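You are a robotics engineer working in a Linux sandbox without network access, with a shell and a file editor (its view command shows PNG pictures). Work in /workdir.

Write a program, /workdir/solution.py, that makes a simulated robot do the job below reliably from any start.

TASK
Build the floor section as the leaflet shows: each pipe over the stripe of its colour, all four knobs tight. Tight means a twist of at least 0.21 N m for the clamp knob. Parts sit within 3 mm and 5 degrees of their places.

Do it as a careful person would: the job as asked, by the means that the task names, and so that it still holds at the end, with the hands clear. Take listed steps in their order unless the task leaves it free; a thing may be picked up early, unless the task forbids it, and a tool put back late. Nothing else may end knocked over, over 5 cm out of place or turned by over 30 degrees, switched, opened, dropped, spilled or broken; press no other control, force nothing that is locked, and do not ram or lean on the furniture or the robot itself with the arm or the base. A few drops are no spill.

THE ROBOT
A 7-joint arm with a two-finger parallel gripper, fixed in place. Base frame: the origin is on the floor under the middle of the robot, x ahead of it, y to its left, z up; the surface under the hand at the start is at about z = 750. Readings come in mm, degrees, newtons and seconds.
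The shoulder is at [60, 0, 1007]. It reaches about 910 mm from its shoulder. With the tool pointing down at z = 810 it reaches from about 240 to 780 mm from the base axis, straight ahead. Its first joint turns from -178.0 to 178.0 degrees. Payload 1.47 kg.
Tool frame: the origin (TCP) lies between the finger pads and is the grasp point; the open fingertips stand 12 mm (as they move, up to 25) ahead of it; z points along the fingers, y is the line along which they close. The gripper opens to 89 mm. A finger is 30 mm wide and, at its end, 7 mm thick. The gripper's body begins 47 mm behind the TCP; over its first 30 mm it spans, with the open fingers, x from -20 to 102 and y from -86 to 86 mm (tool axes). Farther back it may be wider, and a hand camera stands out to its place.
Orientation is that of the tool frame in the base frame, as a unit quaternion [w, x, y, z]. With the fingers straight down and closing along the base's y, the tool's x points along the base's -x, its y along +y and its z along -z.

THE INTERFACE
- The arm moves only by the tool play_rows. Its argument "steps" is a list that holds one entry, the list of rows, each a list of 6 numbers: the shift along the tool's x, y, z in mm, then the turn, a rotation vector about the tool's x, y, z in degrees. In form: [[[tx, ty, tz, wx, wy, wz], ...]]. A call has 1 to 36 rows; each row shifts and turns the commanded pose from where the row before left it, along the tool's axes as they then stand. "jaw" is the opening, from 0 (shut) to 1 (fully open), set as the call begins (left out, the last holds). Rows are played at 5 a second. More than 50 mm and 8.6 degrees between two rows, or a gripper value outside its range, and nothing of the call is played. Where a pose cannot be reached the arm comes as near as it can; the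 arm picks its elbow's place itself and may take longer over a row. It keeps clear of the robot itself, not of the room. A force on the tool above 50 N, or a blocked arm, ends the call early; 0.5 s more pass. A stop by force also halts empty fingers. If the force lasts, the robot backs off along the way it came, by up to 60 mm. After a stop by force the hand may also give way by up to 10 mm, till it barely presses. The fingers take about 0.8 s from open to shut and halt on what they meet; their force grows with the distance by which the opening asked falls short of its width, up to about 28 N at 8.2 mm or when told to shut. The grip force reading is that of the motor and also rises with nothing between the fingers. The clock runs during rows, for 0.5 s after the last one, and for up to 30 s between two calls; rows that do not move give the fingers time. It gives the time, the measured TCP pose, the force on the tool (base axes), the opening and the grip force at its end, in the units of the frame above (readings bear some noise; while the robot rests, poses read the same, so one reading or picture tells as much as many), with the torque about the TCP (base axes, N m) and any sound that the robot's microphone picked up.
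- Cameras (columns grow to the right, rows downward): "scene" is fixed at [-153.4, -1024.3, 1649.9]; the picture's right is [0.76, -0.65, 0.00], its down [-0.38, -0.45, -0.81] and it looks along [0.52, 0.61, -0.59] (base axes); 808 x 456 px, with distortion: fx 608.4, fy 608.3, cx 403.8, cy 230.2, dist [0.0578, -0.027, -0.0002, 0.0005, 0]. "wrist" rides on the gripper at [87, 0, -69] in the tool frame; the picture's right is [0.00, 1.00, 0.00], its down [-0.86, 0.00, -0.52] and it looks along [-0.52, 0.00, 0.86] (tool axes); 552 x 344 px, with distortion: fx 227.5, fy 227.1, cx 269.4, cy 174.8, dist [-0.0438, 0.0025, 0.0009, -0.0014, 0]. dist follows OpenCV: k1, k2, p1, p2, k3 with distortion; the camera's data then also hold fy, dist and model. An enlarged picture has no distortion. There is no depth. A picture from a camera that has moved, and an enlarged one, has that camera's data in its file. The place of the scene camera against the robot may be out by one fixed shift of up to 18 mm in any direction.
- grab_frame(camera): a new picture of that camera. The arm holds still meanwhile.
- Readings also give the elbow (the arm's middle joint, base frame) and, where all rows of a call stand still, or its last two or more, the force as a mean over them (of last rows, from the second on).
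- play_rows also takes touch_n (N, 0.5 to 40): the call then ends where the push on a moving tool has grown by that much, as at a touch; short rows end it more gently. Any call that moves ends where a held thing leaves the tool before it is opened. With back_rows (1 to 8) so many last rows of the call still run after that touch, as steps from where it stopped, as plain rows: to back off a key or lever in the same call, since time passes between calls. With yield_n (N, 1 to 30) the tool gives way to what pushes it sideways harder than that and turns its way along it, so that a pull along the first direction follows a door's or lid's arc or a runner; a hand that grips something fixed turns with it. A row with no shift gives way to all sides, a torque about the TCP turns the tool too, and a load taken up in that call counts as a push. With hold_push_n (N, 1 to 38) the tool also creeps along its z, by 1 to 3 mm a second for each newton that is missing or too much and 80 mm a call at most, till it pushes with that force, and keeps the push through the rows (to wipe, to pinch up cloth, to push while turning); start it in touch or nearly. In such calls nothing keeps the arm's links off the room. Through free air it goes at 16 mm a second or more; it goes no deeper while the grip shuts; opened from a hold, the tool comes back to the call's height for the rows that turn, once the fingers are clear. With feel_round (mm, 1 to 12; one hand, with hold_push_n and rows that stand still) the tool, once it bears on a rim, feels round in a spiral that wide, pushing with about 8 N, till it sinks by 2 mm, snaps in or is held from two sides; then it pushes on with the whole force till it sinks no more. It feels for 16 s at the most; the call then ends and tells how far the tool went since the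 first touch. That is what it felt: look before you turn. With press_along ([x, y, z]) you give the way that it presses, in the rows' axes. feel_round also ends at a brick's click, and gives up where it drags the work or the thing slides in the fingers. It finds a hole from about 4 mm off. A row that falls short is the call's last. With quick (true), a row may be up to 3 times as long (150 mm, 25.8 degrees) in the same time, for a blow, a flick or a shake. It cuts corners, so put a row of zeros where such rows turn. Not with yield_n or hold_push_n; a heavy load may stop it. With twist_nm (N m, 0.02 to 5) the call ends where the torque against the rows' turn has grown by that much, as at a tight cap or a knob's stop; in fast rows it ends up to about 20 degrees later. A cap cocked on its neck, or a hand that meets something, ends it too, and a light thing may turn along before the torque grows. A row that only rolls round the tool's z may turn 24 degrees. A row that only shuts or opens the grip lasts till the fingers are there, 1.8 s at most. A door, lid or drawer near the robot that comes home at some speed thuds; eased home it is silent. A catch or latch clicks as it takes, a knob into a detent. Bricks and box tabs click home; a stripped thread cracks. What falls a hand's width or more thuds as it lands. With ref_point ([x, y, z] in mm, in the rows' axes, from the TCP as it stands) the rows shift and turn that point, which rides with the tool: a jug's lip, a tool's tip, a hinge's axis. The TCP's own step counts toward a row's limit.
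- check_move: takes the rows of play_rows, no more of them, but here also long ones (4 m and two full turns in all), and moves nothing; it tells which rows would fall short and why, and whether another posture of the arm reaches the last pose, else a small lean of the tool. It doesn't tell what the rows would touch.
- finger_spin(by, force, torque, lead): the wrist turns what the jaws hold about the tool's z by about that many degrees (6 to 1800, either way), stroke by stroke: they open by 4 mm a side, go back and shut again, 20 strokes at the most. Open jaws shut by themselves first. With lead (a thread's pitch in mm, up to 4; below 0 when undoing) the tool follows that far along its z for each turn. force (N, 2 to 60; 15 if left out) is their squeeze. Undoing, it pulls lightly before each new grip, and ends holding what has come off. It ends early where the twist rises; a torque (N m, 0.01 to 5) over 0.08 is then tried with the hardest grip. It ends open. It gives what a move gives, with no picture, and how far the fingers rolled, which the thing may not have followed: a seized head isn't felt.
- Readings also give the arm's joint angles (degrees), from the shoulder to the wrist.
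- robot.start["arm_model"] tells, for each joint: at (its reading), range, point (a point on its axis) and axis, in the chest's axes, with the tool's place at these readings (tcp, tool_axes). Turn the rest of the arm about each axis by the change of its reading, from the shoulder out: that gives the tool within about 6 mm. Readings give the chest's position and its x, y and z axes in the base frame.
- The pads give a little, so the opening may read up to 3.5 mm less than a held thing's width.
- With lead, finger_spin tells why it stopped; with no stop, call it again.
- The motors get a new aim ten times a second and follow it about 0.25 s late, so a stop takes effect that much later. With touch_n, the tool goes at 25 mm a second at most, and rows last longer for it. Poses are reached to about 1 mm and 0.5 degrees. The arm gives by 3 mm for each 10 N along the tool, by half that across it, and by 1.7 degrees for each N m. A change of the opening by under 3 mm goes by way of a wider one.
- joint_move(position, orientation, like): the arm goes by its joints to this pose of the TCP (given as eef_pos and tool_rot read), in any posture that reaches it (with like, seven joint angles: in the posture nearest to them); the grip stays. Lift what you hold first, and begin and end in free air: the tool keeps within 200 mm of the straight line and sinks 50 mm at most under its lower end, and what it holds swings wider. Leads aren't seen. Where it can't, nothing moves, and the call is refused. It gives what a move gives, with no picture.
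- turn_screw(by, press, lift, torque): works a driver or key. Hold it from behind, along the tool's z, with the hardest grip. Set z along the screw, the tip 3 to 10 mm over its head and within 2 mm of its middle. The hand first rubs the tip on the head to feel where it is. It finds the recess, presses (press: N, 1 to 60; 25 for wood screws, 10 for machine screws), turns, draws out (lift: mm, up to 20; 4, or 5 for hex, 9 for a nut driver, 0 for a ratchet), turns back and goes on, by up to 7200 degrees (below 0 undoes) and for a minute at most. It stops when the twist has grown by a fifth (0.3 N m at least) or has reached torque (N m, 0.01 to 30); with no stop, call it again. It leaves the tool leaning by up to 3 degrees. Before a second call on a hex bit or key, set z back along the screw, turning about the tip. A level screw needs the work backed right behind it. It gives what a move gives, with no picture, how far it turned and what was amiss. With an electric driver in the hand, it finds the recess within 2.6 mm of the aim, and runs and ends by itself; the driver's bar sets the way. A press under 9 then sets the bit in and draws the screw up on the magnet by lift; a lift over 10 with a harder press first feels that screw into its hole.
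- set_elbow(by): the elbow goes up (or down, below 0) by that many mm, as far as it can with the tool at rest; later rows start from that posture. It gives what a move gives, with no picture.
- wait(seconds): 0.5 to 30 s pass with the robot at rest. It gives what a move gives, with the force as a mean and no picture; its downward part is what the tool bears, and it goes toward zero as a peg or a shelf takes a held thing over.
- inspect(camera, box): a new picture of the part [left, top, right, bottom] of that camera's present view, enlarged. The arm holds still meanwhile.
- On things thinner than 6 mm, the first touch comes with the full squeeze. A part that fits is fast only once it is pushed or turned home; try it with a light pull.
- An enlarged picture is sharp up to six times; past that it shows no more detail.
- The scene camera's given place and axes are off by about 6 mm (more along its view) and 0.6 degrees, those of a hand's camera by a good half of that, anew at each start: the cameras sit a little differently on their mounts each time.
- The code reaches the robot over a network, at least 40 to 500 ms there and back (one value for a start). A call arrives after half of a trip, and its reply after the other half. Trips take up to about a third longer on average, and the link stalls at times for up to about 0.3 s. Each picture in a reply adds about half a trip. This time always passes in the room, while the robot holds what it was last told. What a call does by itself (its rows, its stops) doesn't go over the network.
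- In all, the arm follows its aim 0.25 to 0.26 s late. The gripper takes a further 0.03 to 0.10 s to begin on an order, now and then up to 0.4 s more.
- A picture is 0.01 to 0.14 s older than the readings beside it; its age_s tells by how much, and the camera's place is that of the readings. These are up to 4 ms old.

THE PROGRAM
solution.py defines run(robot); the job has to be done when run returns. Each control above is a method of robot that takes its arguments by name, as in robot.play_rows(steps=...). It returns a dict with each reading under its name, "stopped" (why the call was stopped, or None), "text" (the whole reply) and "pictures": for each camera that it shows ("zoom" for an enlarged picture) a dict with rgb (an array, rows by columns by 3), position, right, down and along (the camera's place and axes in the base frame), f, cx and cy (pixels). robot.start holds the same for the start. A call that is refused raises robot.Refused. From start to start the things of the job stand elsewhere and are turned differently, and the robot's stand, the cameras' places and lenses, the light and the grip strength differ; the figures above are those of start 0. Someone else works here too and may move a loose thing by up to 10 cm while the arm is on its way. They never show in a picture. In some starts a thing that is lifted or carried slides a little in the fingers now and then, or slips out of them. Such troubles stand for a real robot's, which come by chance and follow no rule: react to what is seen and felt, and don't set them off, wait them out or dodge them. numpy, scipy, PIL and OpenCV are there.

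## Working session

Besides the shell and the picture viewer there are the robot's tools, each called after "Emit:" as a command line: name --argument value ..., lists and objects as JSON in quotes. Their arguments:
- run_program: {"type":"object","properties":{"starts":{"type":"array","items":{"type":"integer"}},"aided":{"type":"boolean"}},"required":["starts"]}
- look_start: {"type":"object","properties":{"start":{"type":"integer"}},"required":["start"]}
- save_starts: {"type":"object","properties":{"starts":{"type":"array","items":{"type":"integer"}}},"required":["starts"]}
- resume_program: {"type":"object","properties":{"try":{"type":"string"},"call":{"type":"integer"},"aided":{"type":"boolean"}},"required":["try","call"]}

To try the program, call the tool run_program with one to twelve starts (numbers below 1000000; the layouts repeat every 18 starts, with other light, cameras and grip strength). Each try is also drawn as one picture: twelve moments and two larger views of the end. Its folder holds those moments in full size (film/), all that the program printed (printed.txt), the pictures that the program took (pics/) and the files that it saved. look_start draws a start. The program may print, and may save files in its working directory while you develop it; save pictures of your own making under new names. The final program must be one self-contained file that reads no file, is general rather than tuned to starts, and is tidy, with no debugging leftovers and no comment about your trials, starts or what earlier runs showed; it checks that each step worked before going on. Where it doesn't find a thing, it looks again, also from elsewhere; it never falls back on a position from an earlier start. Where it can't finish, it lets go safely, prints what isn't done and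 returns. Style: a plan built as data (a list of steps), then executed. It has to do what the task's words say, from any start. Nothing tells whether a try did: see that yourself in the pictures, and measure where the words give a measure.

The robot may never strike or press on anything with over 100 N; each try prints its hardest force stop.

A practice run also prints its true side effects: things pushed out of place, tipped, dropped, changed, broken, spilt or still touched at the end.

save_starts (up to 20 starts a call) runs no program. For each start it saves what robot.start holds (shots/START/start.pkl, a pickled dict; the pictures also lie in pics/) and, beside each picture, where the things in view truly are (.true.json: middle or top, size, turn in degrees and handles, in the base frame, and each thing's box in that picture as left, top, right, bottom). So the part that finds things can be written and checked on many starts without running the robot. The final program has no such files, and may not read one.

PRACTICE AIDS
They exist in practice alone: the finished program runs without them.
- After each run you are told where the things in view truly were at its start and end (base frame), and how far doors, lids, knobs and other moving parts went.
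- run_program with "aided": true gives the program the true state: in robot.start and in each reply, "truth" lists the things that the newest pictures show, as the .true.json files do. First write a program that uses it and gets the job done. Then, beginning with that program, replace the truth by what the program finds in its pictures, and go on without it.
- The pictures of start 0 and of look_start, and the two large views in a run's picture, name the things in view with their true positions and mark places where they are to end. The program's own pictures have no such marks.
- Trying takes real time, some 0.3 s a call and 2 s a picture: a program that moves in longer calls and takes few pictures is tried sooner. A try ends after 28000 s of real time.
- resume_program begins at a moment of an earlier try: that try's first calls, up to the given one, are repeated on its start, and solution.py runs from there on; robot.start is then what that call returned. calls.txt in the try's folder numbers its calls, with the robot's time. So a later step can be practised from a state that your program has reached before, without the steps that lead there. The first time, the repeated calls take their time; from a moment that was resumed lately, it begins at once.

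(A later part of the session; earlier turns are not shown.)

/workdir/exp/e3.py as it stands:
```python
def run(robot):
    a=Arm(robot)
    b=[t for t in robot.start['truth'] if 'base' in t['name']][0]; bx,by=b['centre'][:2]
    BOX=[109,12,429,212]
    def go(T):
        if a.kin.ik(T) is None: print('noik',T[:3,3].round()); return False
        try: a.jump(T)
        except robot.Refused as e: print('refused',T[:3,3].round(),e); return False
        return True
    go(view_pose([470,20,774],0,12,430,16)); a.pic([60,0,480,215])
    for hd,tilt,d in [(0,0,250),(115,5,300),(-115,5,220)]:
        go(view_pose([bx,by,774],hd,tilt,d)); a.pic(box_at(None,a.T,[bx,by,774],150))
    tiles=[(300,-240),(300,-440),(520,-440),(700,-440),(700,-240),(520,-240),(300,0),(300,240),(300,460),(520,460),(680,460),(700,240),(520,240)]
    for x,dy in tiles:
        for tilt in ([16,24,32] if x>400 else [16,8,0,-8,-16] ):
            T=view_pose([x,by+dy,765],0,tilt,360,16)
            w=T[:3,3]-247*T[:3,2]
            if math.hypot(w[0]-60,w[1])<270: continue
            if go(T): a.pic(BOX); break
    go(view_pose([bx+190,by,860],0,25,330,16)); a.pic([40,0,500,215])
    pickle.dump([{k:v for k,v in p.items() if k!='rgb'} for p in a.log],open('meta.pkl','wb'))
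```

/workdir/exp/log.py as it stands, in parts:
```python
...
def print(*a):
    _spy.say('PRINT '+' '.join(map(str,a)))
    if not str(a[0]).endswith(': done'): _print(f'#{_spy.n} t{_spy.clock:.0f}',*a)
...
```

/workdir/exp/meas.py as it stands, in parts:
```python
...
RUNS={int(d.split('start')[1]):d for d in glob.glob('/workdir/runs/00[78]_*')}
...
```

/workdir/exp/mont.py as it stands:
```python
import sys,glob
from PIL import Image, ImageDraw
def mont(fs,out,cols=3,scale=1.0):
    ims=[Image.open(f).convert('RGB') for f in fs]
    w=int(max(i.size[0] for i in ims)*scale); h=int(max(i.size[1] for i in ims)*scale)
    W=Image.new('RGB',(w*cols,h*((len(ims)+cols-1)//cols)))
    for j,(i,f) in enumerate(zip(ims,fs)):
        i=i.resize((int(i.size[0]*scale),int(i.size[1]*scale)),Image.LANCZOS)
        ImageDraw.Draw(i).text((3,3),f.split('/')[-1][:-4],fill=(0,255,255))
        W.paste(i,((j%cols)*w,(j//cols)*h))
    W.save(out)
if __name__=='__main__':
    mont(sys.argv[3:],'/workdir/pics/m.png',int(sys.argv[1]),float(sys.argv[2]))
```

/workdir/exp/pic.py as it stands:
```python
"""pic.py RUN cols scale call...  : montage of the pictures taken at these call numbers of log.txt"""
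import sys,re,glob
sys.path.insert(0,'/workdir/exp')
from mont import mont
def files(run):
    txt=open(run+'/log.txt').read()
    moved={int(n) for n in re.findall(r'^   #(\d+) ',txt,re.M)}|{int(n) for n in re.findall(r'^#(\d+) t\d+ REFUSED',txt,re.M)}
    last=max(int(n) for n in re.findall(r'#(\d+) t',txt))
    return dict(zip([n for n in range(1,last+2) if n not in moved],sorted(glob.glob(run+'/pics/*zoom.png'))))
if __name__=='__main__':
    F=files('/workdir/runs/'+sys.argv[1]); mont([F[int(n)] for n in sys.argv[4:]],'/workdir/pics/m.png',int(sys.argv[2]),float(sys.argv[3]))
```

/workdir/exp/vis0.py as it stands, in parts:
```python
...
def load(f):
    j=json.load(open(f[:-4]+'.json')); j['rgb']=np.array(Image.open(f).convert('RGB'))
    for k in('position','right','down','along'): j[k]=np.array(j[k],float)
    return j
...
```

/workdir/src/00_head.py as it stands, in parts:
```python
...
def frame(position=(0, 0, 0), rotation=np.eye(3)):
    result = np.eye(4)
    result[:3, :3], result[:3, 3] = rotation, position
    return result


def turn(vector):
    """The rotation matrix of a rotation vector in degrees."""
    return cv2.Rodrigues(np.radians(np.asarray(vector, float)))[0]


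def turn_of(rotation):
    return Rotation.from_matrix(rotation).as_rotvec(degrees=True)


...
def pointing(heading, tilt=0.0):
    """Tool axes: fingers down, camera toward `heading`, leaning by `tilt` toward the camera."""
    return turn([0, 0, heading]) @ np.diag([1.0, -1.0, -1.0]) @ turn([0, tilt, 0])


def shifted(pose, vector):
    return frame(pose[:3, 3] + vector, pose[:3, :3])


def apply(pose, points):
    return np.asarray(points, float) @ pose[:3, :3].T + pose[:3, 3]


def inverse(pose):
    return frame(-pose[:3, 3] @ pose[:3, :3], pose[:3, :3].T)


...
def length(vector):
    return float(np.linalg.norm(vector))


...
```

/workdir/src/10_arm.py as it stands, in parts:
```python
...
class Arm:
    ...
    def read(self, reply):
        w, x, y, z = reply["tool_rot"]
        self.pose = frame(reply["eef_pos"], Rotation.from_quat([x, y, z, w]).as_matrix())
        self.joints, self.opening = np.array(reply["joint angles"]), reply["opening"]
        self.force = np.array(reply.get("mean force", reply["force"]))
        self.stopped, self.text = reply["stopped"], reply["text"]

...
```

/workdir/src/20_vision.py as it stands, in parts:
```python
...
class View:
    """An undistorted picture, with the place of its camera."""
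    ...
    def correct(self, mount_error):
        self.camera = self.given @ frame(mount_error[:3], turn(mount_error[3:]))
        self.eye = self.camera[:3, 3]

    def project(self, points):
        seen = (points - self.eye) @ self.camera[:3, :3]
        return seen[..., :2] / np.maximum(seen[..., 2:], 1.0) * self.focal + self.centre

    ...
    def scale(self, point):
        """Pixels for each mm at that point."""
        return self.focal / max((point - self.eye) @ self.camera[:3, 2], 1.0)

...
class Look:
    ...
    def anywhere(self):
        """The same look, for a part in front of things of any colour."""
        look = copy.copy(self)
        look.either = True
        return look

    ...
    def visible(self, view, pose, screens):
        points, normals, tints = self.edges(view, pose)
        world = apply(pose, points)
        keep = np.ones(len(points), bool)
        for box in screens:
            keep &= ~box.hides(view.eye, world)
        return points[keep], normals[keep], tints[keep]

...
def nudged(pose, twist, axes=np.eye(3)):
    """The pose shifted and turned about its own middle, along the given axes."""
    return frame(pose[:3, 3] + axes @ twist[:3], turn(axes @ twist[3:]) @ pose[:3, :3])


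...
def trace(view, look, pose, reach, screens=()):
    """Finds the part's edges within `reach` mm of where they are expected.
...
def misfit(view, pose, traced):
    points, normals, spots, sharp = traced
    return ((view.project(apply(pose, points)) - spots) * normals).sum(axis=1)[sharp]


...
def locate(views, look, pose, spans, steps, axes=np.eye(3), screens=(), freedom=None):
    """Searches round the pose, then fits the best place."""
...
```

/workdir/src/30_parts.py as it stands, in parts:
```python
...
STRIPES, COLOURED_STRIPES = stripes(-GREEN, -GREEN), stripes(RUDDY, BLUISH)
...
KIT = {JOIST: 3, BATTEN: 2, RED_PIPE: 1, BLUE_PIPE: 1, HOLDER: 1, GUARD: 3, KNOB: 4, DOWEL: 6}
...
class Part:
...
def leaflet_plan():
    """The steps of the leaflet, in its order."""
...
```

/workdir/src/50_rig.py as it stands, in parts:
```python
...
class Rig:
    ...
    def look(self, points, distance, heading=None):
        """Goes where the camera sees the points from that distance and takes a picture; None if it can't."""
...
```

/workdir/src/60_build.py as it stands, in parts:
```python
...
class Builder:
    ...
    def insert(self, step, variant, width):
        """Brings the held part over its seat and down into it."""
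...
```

View /workdir/pics/m.png

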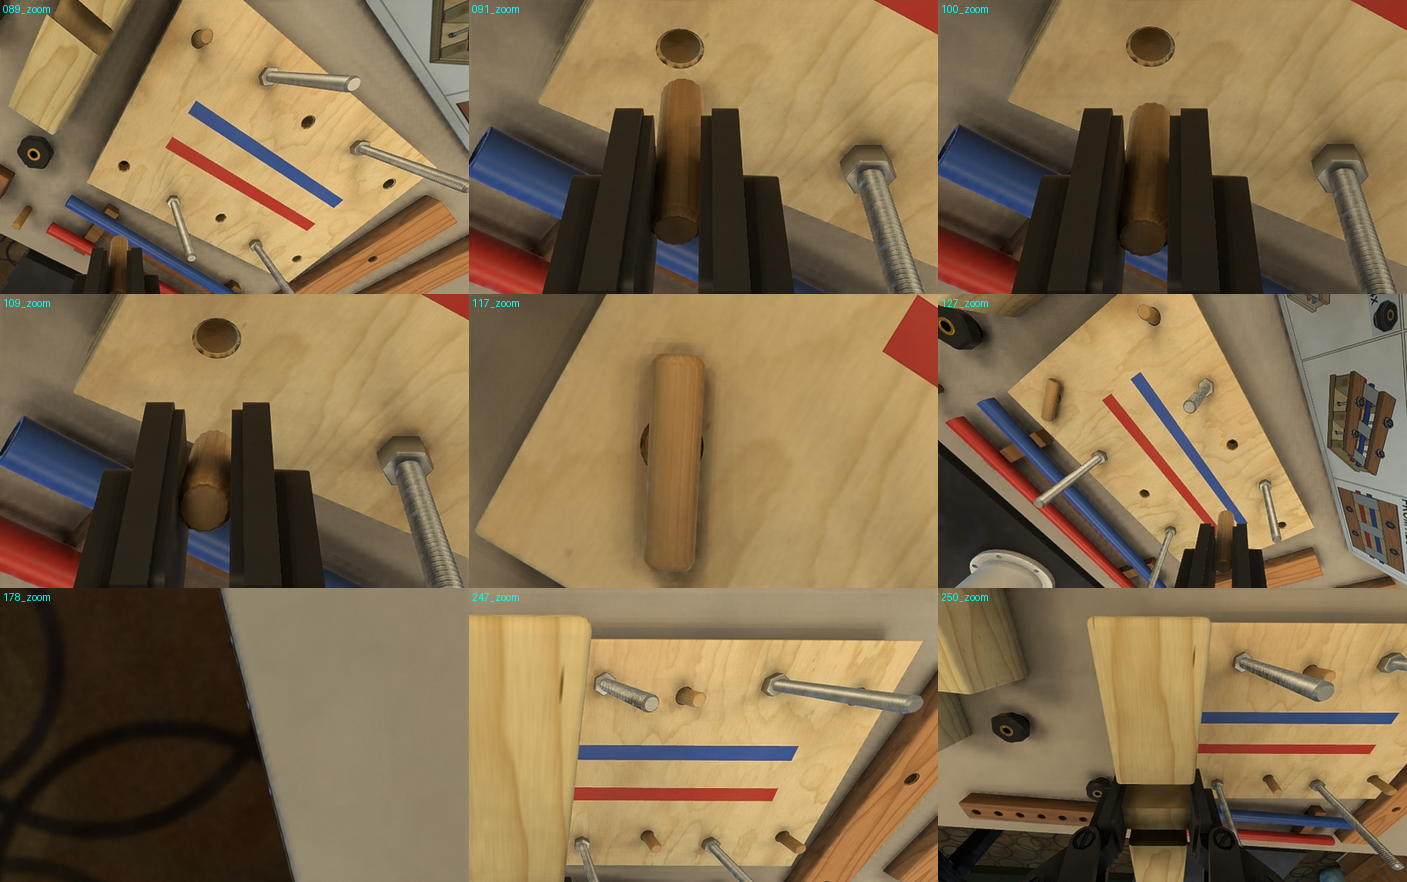

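```bash
cd /workdir && cat > exp/rep14.py <<'E'
import sys,glob,pickle,json,re
sys.path.insert(0,'/workdir/exp')
from vis0 import load
from pic import files
exec(''.join(open(f).read() for f in sorted(glob.glob('/workdir/src/*.py'))))
np.set_printoptions(suppress=True,linewidth=200,precision=1)
K={k.name:k for k in KIT}
def vec(s): return np.array([float(x) for x in re.findall(r'-?\d+\.?\d*(?:e-?\d+)?',s)])
def tw(v): return frame(v[:3],turn(v[3:]))
MR=turn([-24.4,-24.4,87.57]); MP=np.array([86.8,0,-69.3])
def events(i):
    run=f'/workdir/runs/014_start{i}'; F=files(run)
    st=pickle.load(open(f'/workdir/shots/{i}/start.pkl','rb')); p=st['pictures']['wrist']
    b=p['position']-(np.array(st['eef_pos'])+pointing(180)@MP)
    E=[]; plan={s.name:s for s in leaflet_plan()}; built=[]; eef=None
    for l in open(run+'/log.txt'):
        m=re.match(r'   #\d+ .*?\} \[(.*?)\] F',l)
        if m: eef=vec(m[1])
        m=re.match(r'#(\d+) t\d+ (\w+) (.*)',l)
        if not m: continue
        n,what,rest=int(m[1]),m[2],m[3]
        def view():
            p=load(F[n]); p['position']=p['position']-b; v=View(p,err); v.tool=v.given@inverse(frame(MP,MR)); v.rgb=p['rgb']; v.age=p['age_s']; return v
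        if what=='calibrate_camera': err=vec(rest)[:6]; base=shifted(tw(vec(rest)[6:]),-b*[1,1,0])
        if what=='take':
            k=K[rest.split(' at ')[0]]; P=tw(vec(rest.split(' at ')[1])[:6]); H=tw(vec(rest.split('held')[1]))
            R=P[:3,:3]@H[:3,:3].T; H[0,3]+=(R.T@-b)[0]
        if what=='track_base':
            base=shifted(tw(vec(rest)),-b*[1,1,0]); v=view(); E.append(dict(what=what,n=n,view=v,base=base,built=list(built),kind=k,hold=H.copy(),drift=v.tool[:3,3]-eef))
        if what=='check_hold': E.append(dict(what=what,n=n,view=view(),kind=k,hold=H.copy(),base=base,built=list(built)))
        if what=='check_seat':
            s=plan[rest.split(' sup')[0]]; E.append(dict(what=what,n=n,view=view(),kind=s.kind,step=s,base=base,built=list(built))); built.append(Part(s.kind,s.seat))
    return E
def draw(v,look,pose,col,img=None,screens=()):
    img=v.rgb.copy() if img is None else img
    pts=look.visible(v,pose,screens)[0]
    for u in v.project(apply(pose,pts)): cv2.circle(img,tuple(np.round(u*16).astype(int)),14,col,-1,cv2.LINE_AA,4)
    return img
def sheet(ims,cols=3,scale=.85,out='/workdir/pics/m.png'):
    ims=[cv2.resize(cv2.copyMakeBorder(i[:347,:552],0,max(0,347-i.shape[0]),0,max(0,552-i.shape[1]),0),None,fx=scale,fy=scale,interpolation=cv2.INTER_AREA) for i in ims]
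    while len(ims)%cols: ims.append(0*ims[0])
    cv2.imwrite(out,np.vstack([np.hstack(ims[i:i+cols]) for i in range(0,len(ims),cols)])[...,::-1])
if __name__=='__main__':
  for i in (0,1,2,4):
    print('==',i); out={}
    for e in events(i):
        v=e['view']
        if e['what']=='track_base': out.setdefault('drift',[]).append(f"{length(e['drift']):.1f}")
        if e['what']=='check_hold':
            k=e['kind']; P=v.tool@e['hold']
            fit=locate([v],k.look.anywhere(),P,[3,0,3,0,3,0],[.5,1,.5,1,1,1],v.tool[:3,:3],freedom=[3,.5,3,0,3,0]); H=inverse(v.tool)@fit.pose
            d=H[:3,3]-e['hold'][:3,3]
            out.setdefault(k.name,[]).append(f"{fit.support:.2f}({d[0]:.1f},{d[1]:.1f},{d[2]:.1f},r{turn_of(H[:3,:3]@e['hold'][:3,:3].T)[1]:.1f})")
    for k,o in out.items(): print(k,' '.join(o))
E
OMP_NUM_THREADS=1 python3 exp/rep14.py
```

```text
== 0
drift 0.1 0.5 0.3 0.2 0.7 0.3 0.4 0.3 0.5 0.5 0.3 0.3 0.2 0.3 0.5 0.5 0.4 0.2 0.2 0.5 0.3 0.5 0.3
dowel 0.92(-2.2,-0.0,3.2,r1.2) 0.93(-2.4,0.0,3.2,r0.7) 0.95(-1.9,-0.0,3.3,r1.3) 0.97(-1.9,0.1,3.1,r0.7) 0.93(-1.8,-0.0,3.3,r-0.0) 0.97(-2.8,0.1,3.2,r1.4) 0.64(-2.7,-0.0,3.2,r-1.1) 0.67(-2.1,-0.0,3.2,r-1.4) 0.36(0.5,0.0,0.7,r-1.0) 0.96(-0.8,-0.1,2.8,r3.1)
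joist 0.80(-2.9,-0.2,2.9,r-0.4) 0.80(-2.8,-0.1,2.8,r-0.1) 0.78(-3.7,-0.2,3.2,r-0.3)
batten 0.81(-3.1,-0.1,2.4,r0.1) 0.81(-1.2,-0.1,2.4,r-0.2) 0.91(-1.3,-0.2,2.2,r-0.6)
red pipe 0.91(-0.6,0.0,0.8,r-0.8)
blue pipe 0.95(-0.4,-0.0,1.0,r-0.4)
guard 0.98(-1.5,-0.0,2.7,r-0.9) 0.86(0.5,-0.2,1.7,r-1.4) 0.94(-1.3,-0.0,2.8,r-0.7) 0.95(-1.0,-0.0,2.5,r-0.9)
knob 0.98(-1.0,-0.0,2.6,r-0.4) 0.95(-1.2,-0.1,2.7,r-0.2) 0.97(-1.0,-0.0,2.6,r-0.3) 0.95(-0.8,-0.1,2.9,r-0.3)
== 1
drift 0.2 0.6 0.4 0.4 0.7 1.2 0.5 0.4 0.5 0.6 0.4 0.4 0.5 0.2 0.3 0.2 0.6 0.2 1.2 1.4
dowel 0.63(-2.5,-0.1,2.9,r1.7) 0.73(-2.5,-0.1,2.4,r0.7) 0.77(-0.9,-0.2,1.3,r-0.0) 0.66(-2.2,-0.0,3.0,r0.4) 0.66(-1.2,-0.2,1.0,r0.3) 0.68(0.5,-0.1,-0.6,r-2.0)
joist 0.72(-0.3,0.5,0.5,r-0.4) 0.69(-0.2,0.6,0.2,r-0.4) 0.75(-2.7,-0.1,2.2,r-0.2)
red pipe 0.84(0.2,-0.0,3.5,r1.0)
blue pipe 0.87(-0.3,-0.0,4.1,r3.5)
guard 0.95(-1.6,-0.2,1.6,r0.4) 0.93(-1.9,-0.3,2.0,r0.3) 0.98(-1.4,-0.3,3.3,r-3.7)
batten 0.86(-1.0,-0.1,2.0,r-0.1) 0.76(-1.5,0.1,-0.2,r-1.1)
knob 0.90(-0.4,-0.0,1.9,r0.3) 0.94(-1.0,-0.0,2.3,r0.1) 0.86(-0.2,-0.1,2.0,r0.4) 0.89(-1.0,-0.1,3.0,r-0.3) 0.92(-1.2,-0.1,2.2,r-0.0)
== 2
drift 0.6 0.2 0.5 0.5 0.8 0.6 0.3 0.2 0.5 0.6 0.4 0.4 0.1 0.2 0.3 0.5 0.3 0.4 0.3 0.7 0.3 0.1 0.6 0.1 0.4 0.4 0.2 0.4 0.3 0.3
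dowel 0.98(-2.1,0.0,2.7,r0.5) 0.98(-3.0,-0.1,3.0,r0.6) 0.70(-1.6,-0.2,-1.4,r-2.7) 0.57(2.6,-0.2,0.4,r3.4) 0.85(-1.0,-0.0,1.6,r0.4) 0.95(-1.4,-0.0,3.0,r0.2) 0.80(-0.7,-0.1,1.9,r0.5) 0.90(-1.9,0.0,2.1,r0.2)
joist 0.77(-2.7,0.4,2.4,r-1.3) 0.69(-0.3,-0.1,0.2,r-2.9) 0.76(-2.5,0.5,1.3,r-1.6) 0.66(0.2,-0.1,-0.2,r-0.6) 0.84(-2.4,0.4,2.4,r-1.2) 0.78(-2.3,0.4,2.1,r-1.6) 0.80(-2.3,0.4,2.1,r-1.6) 0.67(-0.2,-0.0,-0.4,r-4.0) 0.79(-3.0,0.2,3.1,r-0.8) 0.69(-0.7,0.1,0.0,r-4.2) 0.67(-0.6,-0.1,-0.9,r-3.8) 0.78(-3.6,0.2,3.1,r-0.8) 0.77(-3.0,0.3,3.0,r-0.8)
red pipe 0.90(1.4,0.3,-1.0,r-2.0)
blue pipe 0.89(1.7,0.4,-1.6,r-1.9)
guard 0.93(-0.1,0.2,2.1,r-0.8) 0.93(-1.2,0.2,2.4,r-0.2) 1.00(-0.5,-0.0,3.0,r-0.8)
batten 0.87(-0.7,0.4,1.9,r-0.7) 0.93(-0.8,0.3,2.8,r-0.5)
knob 0.86(-1.2,0.2,2.7,r-0.8) 0.93(-1.1,0.3,2.4,r-0.8) 0.93(-0.9,0.3,2.8,r-0.6) 0.94(0.3,0.3,2.3,r-0.0) 0.90(-1.5,0.3,2.5,r-0.9)
== 4
drift 0.5 0.3 0.5 0.2 0.2 0.5 0.4 0.1 0.3 0.2 0.2 0.2 0.0
dowel 0.95(-2.4,0.4,1.5,r1.2) 0.90(-2.7,0.4,1.3,r0.3) 0.90(-2.8,0.4,2.2,r1.1) 0.93(-2.6,0.5,2.1,r1.1) 0.95(-3.4,0.6,2.7,r1.9) 0.88(0.2,0.4,-0.8,r-1.6)
joist 0.63(-0.5,0.0,0.6,r0.1) 0.65(-0.3,-0.1,0.6,r-0.1) 0.66(-0.9,-0.0,4.6,r-0.1) 0.65(-1.1,-0.0,4.1,r-0.6) 0.63(-1.2,-0.0,3.2,r0.1) 0.67(-1.1,0.1,2.6,r-0.5) 0.61(-1.4,0.0,0.9,r-0.2)
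red pipe 0.91(-1.2,0.6,2.3,r1.8)
```

```bash
cd /workdir && cat > exp/a3.py <<'E'
import sys
sys.path.insert(0,'/workdir/exp')
from rep14 import *
from meas import RUNS,truth
np.set_printoptions(suppress=True,linewidth=200,precision=2)
cal=pickle.load(open('/workdir/exp/cal.pkl','rb'))
D=[]
for i,d in sorted(RUNS.items()):
    m=pickle.load(open(d+'/meta.pkl','rb')); fs=sorted(glob.glob(d+'/pics/*zoom.png'))[:4]
    st=pickle.load(open(f'/workdir/shots/{i}/start.pkl','rb')); p=st['pictures']['wrist']
    b=p['position']-(np.array(st['eef_pos'])+pointing(180)@MP)
    err,P=cal[i]; V=[View(load(f),err) for f in fs]
    tr=[trace(v,STRIPES,P,1.0) for v in V]
    for v in V: v.given[:3,3]-=b; v.f0=v.focal
    P=shifted(P,-b); P[2,3]=776
    def res(x,mode):
        s=[1,1,1]; fs=1
        if mode>=1: s=[1+x[10]/100,1+x[10]/100,1]
        if mode>=2: fs=1+x[11]/100
        pose=nudged(P,np.r_[x[6:8],0,0,0,x[8]]); out=[]
        for v,t in zip(V,tr):
            v.correct(x[:6]); v.focal=v.f0*fs
            out.append(misfit(v,pose,(t[0]*s,*t[1:]))+x[9])
        return np.concatenate(out+[x[:3]/3,x[3:6]/.35,x[10:]/5])
    o=f'{i} '
    row=[]
    for mode in (0,1,2):
        r=least_squares(res,np.r_[err,np.zeros(6)],args=(mode,),loss='soft_l1',f_scale=.5); x=r.x
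        o+=f'| {x[:3]} {x[3:6]} e{x[9]:.2f} s{x[10]:.2f} f{x[11]:.2f} c{r.cost:.1f} '; row.append(x)
    print(o); D.append(row)
print(np.mean(D,0),np.std(D,0),sep='\n')
E
OMP_NUM_THREADS=1 python3 exp/a3.py
```

```text
0 | [-0.64  0.56 -0.67] [-0.07 -0.12  0.11] e-0.04 s0.00 f0.00 c2.6 | [-0.66  0.55 -0.5 ] [-0.06 -0.11  0.1 ] e-0.04 s-0.07 f0.00 c2.6 | [-0.68  0.64 -0.73] [-0.04 -0.11  0.09] e-0.04 s-0.10 f0.13 c2.5 
1 | [ 6.33 -2.28  3.84] [0.06 0.2  0.04] e-0.05 s0.00 f0.00 c9.9 | [ 6.44 -2.18  3.34] [0.06 0.18 0.05] e-0.06 s0.21 f0.00 c9.8 | [ 6.65 -2.13  3.78] [0.05 0.12 0.1 ] e-0.06 s0.30 f-0.27 c9.6 
2 | [ 5.91 -4.44  2.67] [0.2  0.07 0.05] e-0.01 s0.00 f0.00 c7.6 | [ 5.9  -4.41  2.53] [0.2  0.07 0.05] e-0.01 s0.06 f0.00 c7.6 | [ 5.88 -4.4   2.53] [0.2  0.08 0.04] e-0.01 s0.11 f-0.05 c7.6 
3 | [0.26 2.29 4.18] [-0.02 -0.03 -0.07] e-0.03 s0.00 f0.00 c4.2 | [0.27 2.48 3.57] [-0.02 -0.03 -0.08] e-0.03 s0.26 f0.00 c4.0 | [0.27 2.49 3.59] [-0.02 -0.03 -0.08] e-0.03 s0.32 f-0.07 c4.0 
4 | [ 0.23 -0.74  2.52] [-0.08  0.51  0.02] e-0.02 s0.00 f0.00 c4.1 | [ 0.21 -0.57  1.97] [-0.07  0.51  0.03] e-0.02 s0.23 f0.00 c3.9 | [ 0.13 -0.49  2.09] [-0.08  0.54 -0.01] e-0.02 s0.47 f-0.30 c3.8 
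5 | [ 3.84 -1.78 -0.01] [ 0.34 -0.3  -0.03] e-0.02 s0.00 f0.00 c5.6 | [ 3.89 -1.76  0.26] [ 0.35 -0.31 -0.02] e-0.02 s-0.10 f0.00 c5.6 | [ 3.74 -1.99  0.6 ] [ 0.3  -0.27 -0.05] e-0.02 s-0.02 f-0.24 c5.4 
6 | [-0.69 -0.71 -3.14] [0.23 0.17 0.07] e-0.00 s0.00 f0.00 c5.1 | [-0.6  -0.89 -2.06] [0.24 0.15 0.08] e-0.00 s-0.43 f0.00 c4.7 | [-0.77 -0.95 -2.02] [0.2  0.21 0.01] e-0.00 s-0.16 f-0.32 c4.6 
7 | [ 0.72  4.2  -0.45] [-0.15  0.03  0.08] e-0.03 s0.00 f0.00 c5.1 | [ 0.74  4.29 -0.72] [-0.15  0.02  0.07] e-0.03 s0.11 f0.00 c5.1 | [ 0.77  4.32 -0.67] [-0.16  0.02  0.08] e-0.03 s0.23 f-0.15 c5.0 
8 | [ 2.42 -3.39 -2.68] [0.02 0.   0.22] e-0.02 s0.00 f0.00 c3.5 | [ 2.35 -3.45 -2.32] [0.03 0.02 0.21] e-0.01 s-0.15 f0.00 c3.4 | [ 2.46 -3.47 -2.04] [ 0.02 -0.01  0.24] e-0.01 s-0.11 f-0.16 c3.3 
9 | [ 2.09 -0.87 -0.46] [-0.05  0.59  0.08] e0.00 s0.00 f0.00 c7.4 | [ 2.19 -0.96  0.12] [-0.04  0.57  0.08] e0.00 s-0.24 f0.00 c7.2 | [ 1.9  -0.99  0.52] [-0.07  0.64  0.05] e0.00 s-0.03 f-0.40 c6.9 
10 | [-0.93 -0.74 -1.2 ] [-0.21  0.04 -0.17] e-0.09 s0.00 f0.00 c5.7 | [-0.83 -0.76 -0.84] [-0.19  0.02 -0.16] e-0.09 s-0.14 f0.00 c5.6 | [-0.67 -0.68 -1.13] [-0.17 -0.02 -0.14] e-0.09 s-0.21 f0.20 c5.5 
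11 | [-1.11 -1.33  3.69] [-0.13  0.14 -0.12] e-0.04 s0.00 f0.00 c4.8 | [-1.12 -1.32  3.62] [-0.13  0.14 -0.12] e-0.04 s0.03 f0.00 c4.8 | [-1.05 -1.3   3.51] [-0.12  0.12 -0.11] e-0.04 s-0.03 f0.11 c4.8 
14 | [ 0.08 -1.32 -3.04] [-0.15  0.07  0.26] e-0.01 s0.00 f0.00 c4.3 | [ 0.05 -1.37 -2.8 ] [-0.15  0.07  0.25] e-0.01 s-0.10 f0.00 c4.3 | [-0.03 -1.39 -2.95] [-0.13  0.1   0.21] e-0.01 s-0.20 f0.17 c4.2 
15 | [ 1.56  1.48 -2.48] [ 0.04  0.1  -0.37] e-0.07 s0.00 f0.00 c6.7 | [ 1.54  1.6  -2.98] [ 0.04  0.1  -0.36] e-0.07 s0.21 f0.00 c6.6 | [ 1.51  1.62 -2.99] [ 0.04  0.11 -0.38] e-0.07 s0.28 f-0.08 c6.6 
16 | [ 0.66  0.9  -4.7 ] [-0.01 -0.08 -0.05] e-0.01 s0.00 f0.00 c5.2 | [ 0.69  0.88 -4.43] [ 0.   -0.09 -0.04] e-0.00 s-0.10 f0.00 c5.2 | [ 0.73  0.96 -4.55] [ 0.03 -0.1  -0.03] e-0.01 s-0.17 f0.13 c5.1 
[[ 1.38 -0.55 -0.13  0.    0.09  0.01 -0.04 -0.01  0.02 -0.03  0.    0.  ]
 [ 1.4  -0.53 -0.08  0.01  0.09  0.01 -0.04 -0.    0.02 -0.03 -0.02  0.  ]
 [ 1.39 -0.52 -0.03  0.    0.09  0.   -0.04 -0.01  0.02 -0.03  0.05 -0.09]]
[[2.28 2.12 2.78 0.15 0.22 0.15 0.03 0.01 0.12 0.02 0.   0.  ]
 [2.29 2.15 2.51 0.15 0.21 0.15 0.04 0.01 0.12 0.03 0.19 0.  ]
 [2.3  2.17 2.58 0.13 0.23 0.14 0.04 0.01 0.15 0.03 0.21 0.19]]
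```

```bash
cd /workdir && cat > exp/a4.py <<'E'
import sys
sys.path.insert(0,'/workdir/exp')
from rep14 import *
ims=[]
for e in events(0):
    if e['what']=='check_hold' and e['n'] in (308,409,92,228,391,275):
        v=e['view']; ims.append(draw(v,e['kind'].look,v.tool@e['hold'],(0,255,0)))
sheet(ims,2,1.3)
E
OMP_NUM_THREADS=1 python3 exp/a4.py
```

```text
(no output)
```

View /workdir/pics/m.png

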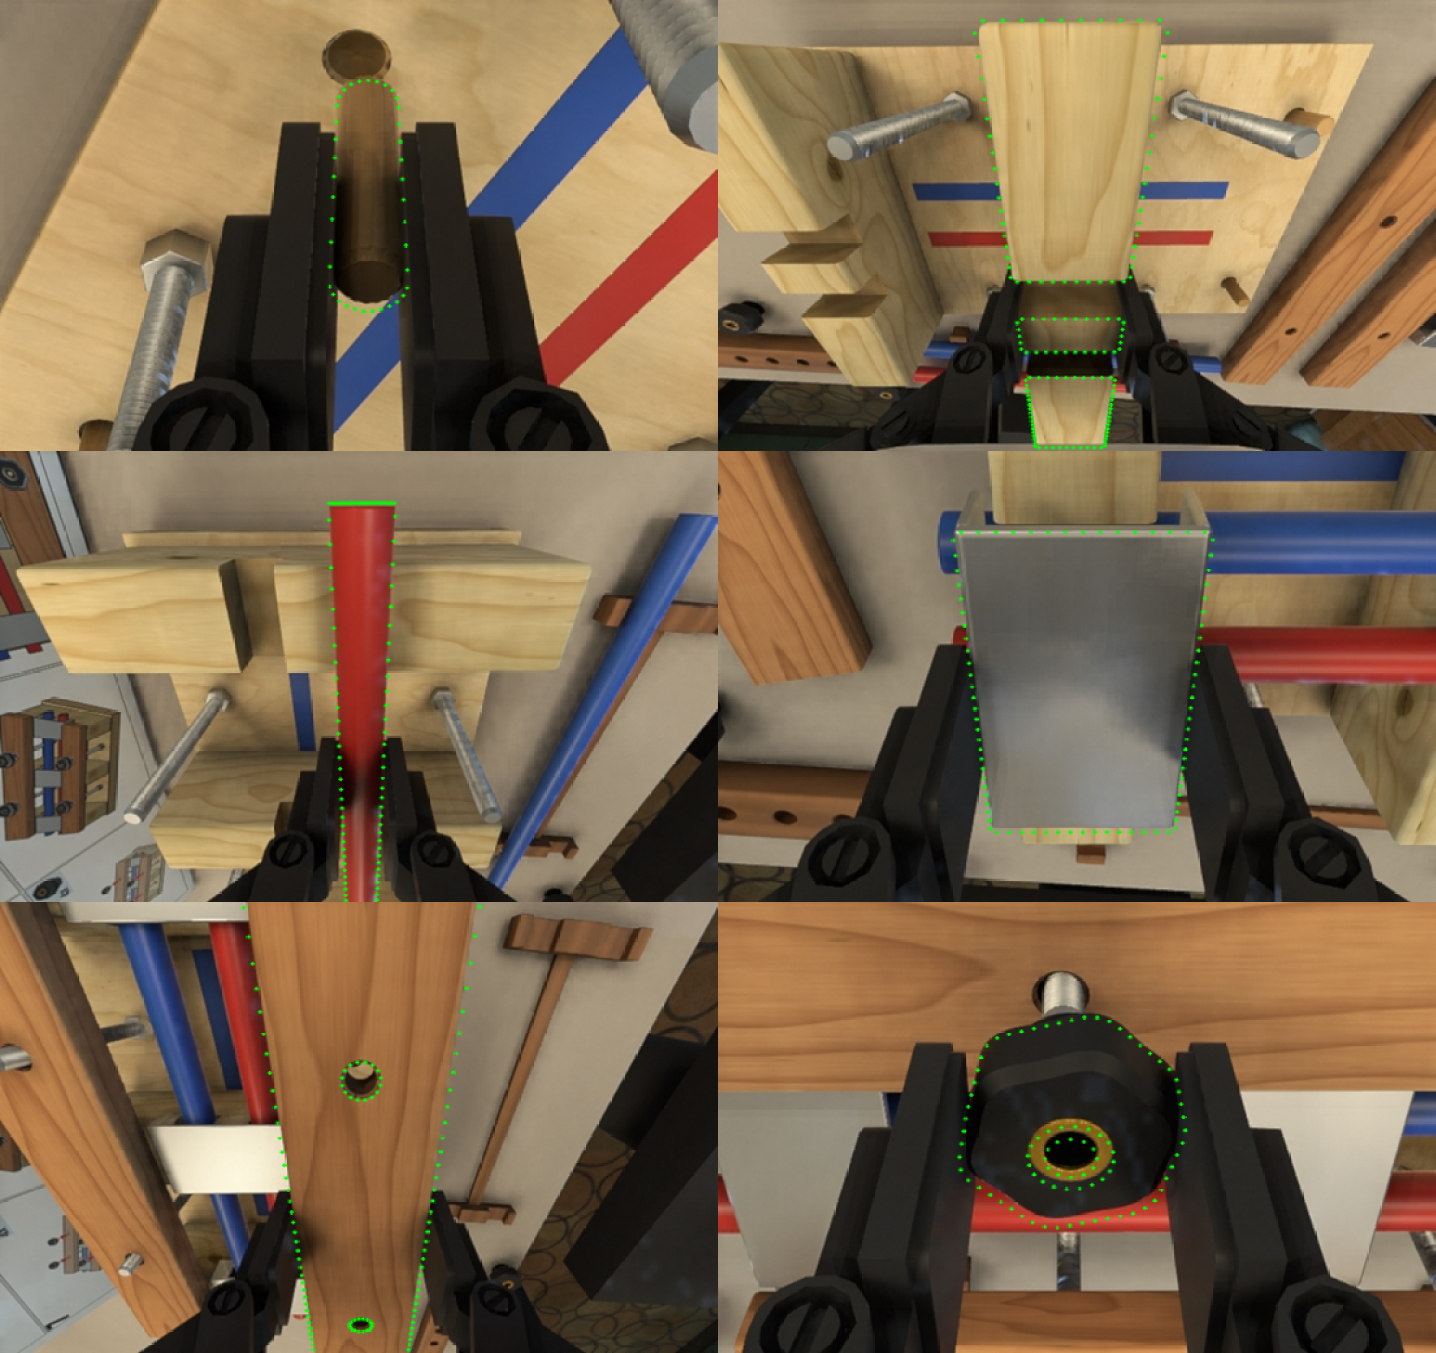

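```bash
cd /workdir && cat > exp/a5.py <<'E'
import sys
sys.path.insert(0,'/workdir/exp')
from rep14 import *
np.set_printoptions(suppress=True,linewidth=200,precision=2)
E=[(i,e) for i in (0,1,2,4) for e in events(i)]
def resid(v,look,P):
    t=trace(v,look,P,1.2); sc=v.scale(P[:3,3]); pts,n,sp,ok=t
    return pts[ok],n[ok],-misfit(v,P,t)/sc   # positive: real edge outside the model
for name in ('dowel','knob','guard','joist','batten','red pipe','blue pipe'):
  for what in ('check_hold','check_seat'):
    rows=[]
    for i,e in E:
        if e['what']!=what or e['kind'].name!=name: continue
        v,k=e['view'],e['kind']; look=k.look.anywhere()
        if what=='check_hold':
            fit=locate([v],look,v.tool@e['hold'],[3,0,0,0,0,0],[.5,1,.5,1,1,1],v.tool[:3,:3],freedom=[3,.5,0,0,0,0])
        else:
            if name=='dowel': continue
            fit=locate([v],look,e['base']@e['step'].seat,[4,4,0,0,0,30 if name=='knob' else 0],[.5,.5,1,1,1,4],freedom=[4,4,0,0,0,3])
        if fit.support<.6: continue
        p,n,r=resid(v,look,fit.pose); rows.append(np.c_[p,n,r])
    if not rows: continue
    R=np.vstack(rows); x,y,z,nu,nv,r=R.T; rad=np.hypot(x,y)
    def rep(tag,m):
        if m.sum()>3: print(f'   {tag}: n{m.sum()} {np.median(r[m]):.2f} +-{np.median(abs(r[m]-np.median(r[m]))):.2f}',end='')
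    print('\n',name,what,len(rows),end='')
    if name=='dowel': rep('side',abs(nu)>.9); rep('top',(z>15)&(abs(nv)>.8)); rep('bot',(z<-15)&(abs(nv)>.8))
    if name=='knob':
        for tag,m in (('in',rad<4.5),('ring',(rad>5)&(rad<7)),('rim',rad>12)):
            rep(tag+'LR',m&(abs(nu)>.8)); rep(tag+'up',m&(nv<-.8)); rep(tag+'dn',m&(nv>.8))
    if name=='guard': rep('side',abs(y)>21.9); rep('endup',(abs(x)>39.9)&(nv<-.5)); rep('enddn',(abs(x)>39.9)&(nv>.5));  rep('endLR',(abs(x)>39.9)&(abs(nv)<.5))
    if name=='joist': rep('side',abs(y)>18.9); rep('end',abs(x)>92.9); rep('n1',abs(abs(x)-26.6)<.01); rep('n2',abs(abs(x)-9.4)<.01)
    if name=='batten': rep('side',abs(y)>24.9); rep('end',abs(x)>149.9); rep('hole',abs(y)<6)
    if 'pipe' in name: rep('side',abs(x)<155); rep('end',abs(x)>159.9)
E
OMP_NUM_THREADS=1 python3 exp/a5.py
```

```text
 dowel check_hold 27   side: n567 -0.25 +-0.26   top: n168 -0.04 +-0.10   bot: n151 -0.19 +-0.29
 knob check_hold 14   inLR: n36 -0.09 +-0.10   inup: n45 -0.02 +-0.05   indn: n45 0.09 +-0.04   ringLR: n88 -0.19 +-0.11   ringup: n72 -0.08 +-0.06   ringdn: n75 -0.01 +-0.05   rimLR: n277 -0.26 +-0.31   rimup: n151 -0.61 +-0.26   rimdn: n196 -0.27 +-0.11
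 knob check_seat 12   inLR: n69 -0.18 +-0.03   inup: n36 -0.21 +-0.04   indn: n36 -0.16 +-0.07   ringLR: n104 -0.16 +-0.05   ringup: n47 -0.19 +-0.06   ringdn: n52 -0.13 +-0.05   rimLR: n240 -0.07 +-0.08   rimup: n121 -0.03 +-0.08   rimdn: n120 -0.06 +-0.08
 guard check_hold 9   side: n423 -0.39 +-0.33   endup: n131 -0.05 +-0.15   enddn: n127 0.02 +-0.12
 guard check_seat 1   side: n54 -0.45 +-0.28   endup: n15 -0.03 +-0.18   enddn: n14 -0.54 +-0.43
 joist check_hold 8   side: n380 -0.16 +-0.23   end: n27 -0.01 +-0.20   n1: n160 -0.04 +-0.18   n2: n158 -0.03 +-0.11
 joist check_seat 8   side: n585 -0.31 +-0.36   end: n122 -1.09 +-0.21   n1: n160 -0.06 +-0.07   n2: n160 -0.11 +-0.07
 batten check_hold 3   side: n142 -0.14 +-0.24   end: n20 -0.17 +-0.06   hole: n68 -0.05 +-0.27
 batten check_seat 6   side: n701 -0.27 +-0.35   end: n118 -0.38 +-0.31   hole: n158 0.81 +-0.91
 red pipe check_hold 4   side: n205 -0.15 +-0.24   end: n129 0.01 +-0.10
 red pipe check_seat 4   side: n520 -0.08 +-0.17   end: n104 -0.07 +-0.16
 blue pipe check_hold 3   side: n172 -0.06 +-0.28   end: n68 0.02 +-0.05
 blue pipe check_seat 3   side: n390 -0.12 +-0.16   end: n77 -0.11 +-0.15
```

```bash
cd /workdir && grep -B3 -E 'not bare' runs/014_start[12]/log.txt | cut -c1-160; grep -B12 'guard 2: the part is not' runs/014_start2/log.txt | cut -c1-100; python3 - <<'E'
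import sys
sys.path.insert(0,'/workdir/exp')
from pic import files
from mont import mont
a=files('/workdir/runs/014_start1'); b=files('/workdir/runs/014_start2')
print([n for n in b if 410<n<428])
mont([a[395],b[335],b[[n for n in b if 410<n<428][-4]],b[513],b[506-1] if 505 in b else b[506],b[587]],'/workdir/pics/m.png',3,.85)
E
```

```text
runs/014_start1/log.txt-#393 t1224 check_seat knob 3 sup 1.00 n 86 d [  0.7  -0.1  -0.6   0.    0.  -17.5]
runs/014_start1/log.txt-#393 t1224 PRINT knob 3: done
runs/014_start1/log.txt-   #394 t1232 play_rows 15 {} [241.5, 183.0, 924.3] F[-0.6, -0.6, 0.3] op48.0 g0.0 
runs/014_start1/log.txt:#395 t1232 PRINT knob 4: the spot chosen for a new grip is not bare
--
runs/014_start2/log.txt-#333 t709 check_seat joist 2 sup 0.86 n 138 d [-0.7 -1.3 -2.2  0.   0.   0.5]
runs/014_start2/log.txt-#333 t709 PRINT joist 2: done
runs/014_start2/log.txt-   #334 t713 play_rows 11 {} [224.0, 383.1, 1152.5] F[0.7, 0.0, -1.3] op43.8 g0.1 
runs/014_start2/log.txt:#335 t713 PRINT making room for joist 3: the spot chosen for a new grip is not bare
   #413 t870 play_rows 4 {} [424.3, 193.4, 915.0] F[0.6, 0.0, -0.3] op50.5 g0.0 
   #414 t872 joint_move  {} [424.6, 192.2, 915.6] F[0.1, 0.4, -0.5] op50.5 g0.0 
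   #415 t873 play_rows 3 {} [367.0, 185.8, 939.9] F[0.8, 0.6, 0.0] op50.5 g0.1 
#416 t873 check_seat guard 1 sup 0.95 n 84 d [ 2.4  0.  -3.   0.   0.  -0.5]
#416 t873 PRINT guard 1: done
   #417 t878 play_rows 20 {} [341.5, -376.6, 916.4] F[-0.1, 0.3, -0.4] op50.5 g0.1 
   #419 t882 play_rows 11 {} [191.8, -308.0, 1004.1] F[0.1, 0.4, -0.5] op50.5 g0.1 
#421 t882 REFUSED joint_move it found no way there; nothing moved
   #422 t884 play_rows 4 {} [337.9, -348.5, 1003.9] F[0.7, -0.2, 0.0] op50.5 g0.0 
   #424 t885 joint_move  {} [339.5, -346.9, 1004.0] F[-0.1, 0.5, 0.3] op50.5 g0.0 
   #425 t887 play_rows 4 {} [300.9, -498.3, 1003.3] F[-0.7, 0.5, -0.1] op50.5 g0.0 
#426 t887 search batten [ 496.1 -256.5  758.2] 177 0.96 | batten [ 394.9 -149.1  756.7] 0 0.92 | gua
#426 t887 PRINT guard 2: the part is not where it was seen before
[416, 418, 420, 423, 426]
```

View /workdir/pics/m.png

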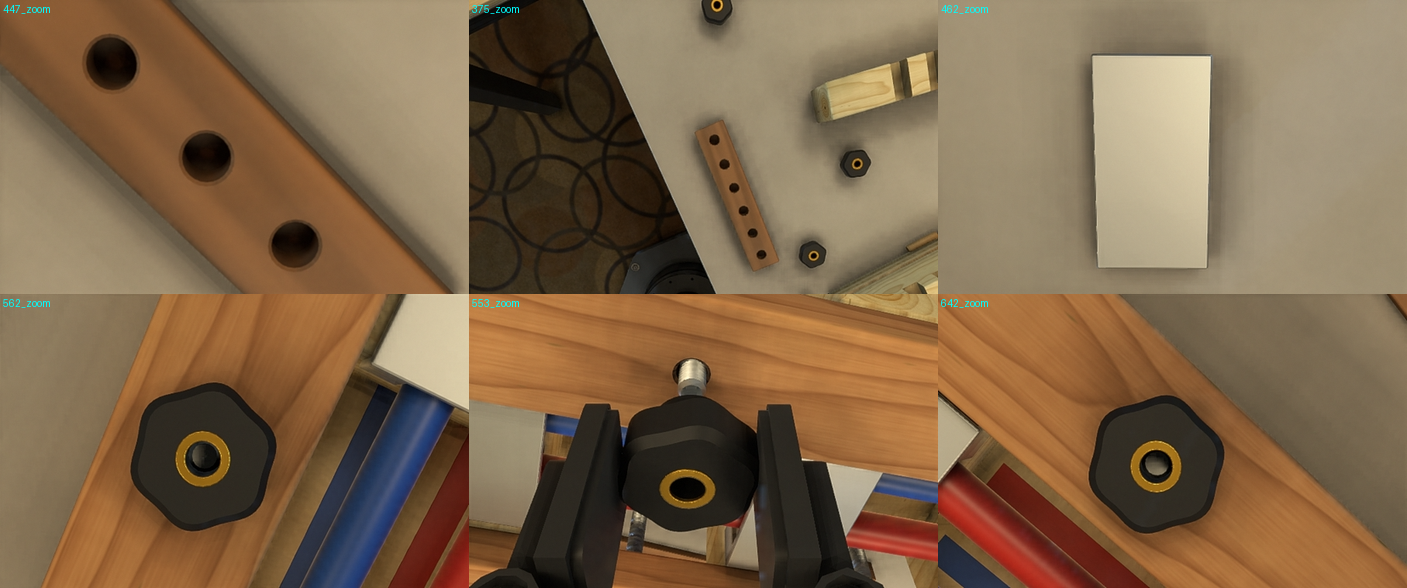

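```bash
cd /workdir && python3 - <<'E'
import json,glob
seen={}
for f in glob.glob('shots/*/pics/*.true.json'):
    for t in json.load(open(f))['things']:
        seen.setdefault(t['name'],t)
for k,t in seen.items(): print({a:b for a,b in t.items() if a!='box'})
E
grep -n "meta\|inspect" exp/e3.py | head; cat > exp/a6.py <<'E'
import sys
sys.path.insert(0,'/workdir/exp')
from rep14 import *
ims=[]
for i,ns in ((0,(409,430)),(2,(506,524))):
  for e in events(i):
    if e['what']=='check_hold' and e['n'] in ns:
        v=e['view']; c=v.project((v.tool@e['hold'])[:3,3]).astype(int); ims.append(cv2.resize(((v.rgb[c[1]-110:c[1]+100,c[0]-167:c[0]+167]/255.)**.55*255).astype(np.uint8),(552,347),interpolation=cv2.INTER_CUBIC))
sheet(ims,2,1.2)
E
OMP_NUM_THREADS=1 python3 exp/a6.py
```

```text
{'name': 'floor section base', 'centre': [438.0, 15.0, 808.0], 'size': [300.0, 190.0, 117.0], 'yaw': -92.0, 'tilt': 0, 'foot_top_z': [750.0, 867.0]}
{'name': 'fluted dowel', 'centre': [330.0, 264.0, 770.0], 'size': [10.0, 10.0, 40.0], 'yaw': -110.0, 'tilt': 0, 'foot_top_z': [750.0, 790.0]}
{'name': 'notched joist', 'centre': [453.0, 229.0, 781.0], 'size': [38.0, 186.0, 63.0], 'yaw': -82.0, 'tilt': 0, 'foot_top_z': [750.0, 813.0]}
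{'name': 'pipe guard', 'centre': [319.0, -439.0, 759.0], 'size': [44.0, 80.0, 19.0], 'yaw': -103.0, 'tilt': 0, 'foot_top_z': [750.0, 768.0]}
{'name': 'red pipe', 'centre': [244.0, 9.0, 766.0], 'size': [320.0, 16.0, 16.0], 'yaw': -93.0, 'tilt': 0, 'foot_top_z': [758.0, 774.0]}
{'name': 'blue pipe', 'centre': [290.0, 6.0, 766.0], 'size': [320.0, 16.0, 16.0], 'yaw': -93.0, 'tilt': 0, 'foot_top_z': [758.0, 774.0]}
{'name': 'floor batten', 'centre': [370.0, -202.0, 759.0], 'size': [300.0, 50.0, 18.0], 'yaw': 0.0, 'tilt': 0, 'foot_top_z': [750.0, 768.0]}
21:    pickle.dump([{k:v for k,v in p.items() if k!='rgb'} for p in a.log],open('meta.pkl','wb'))
```

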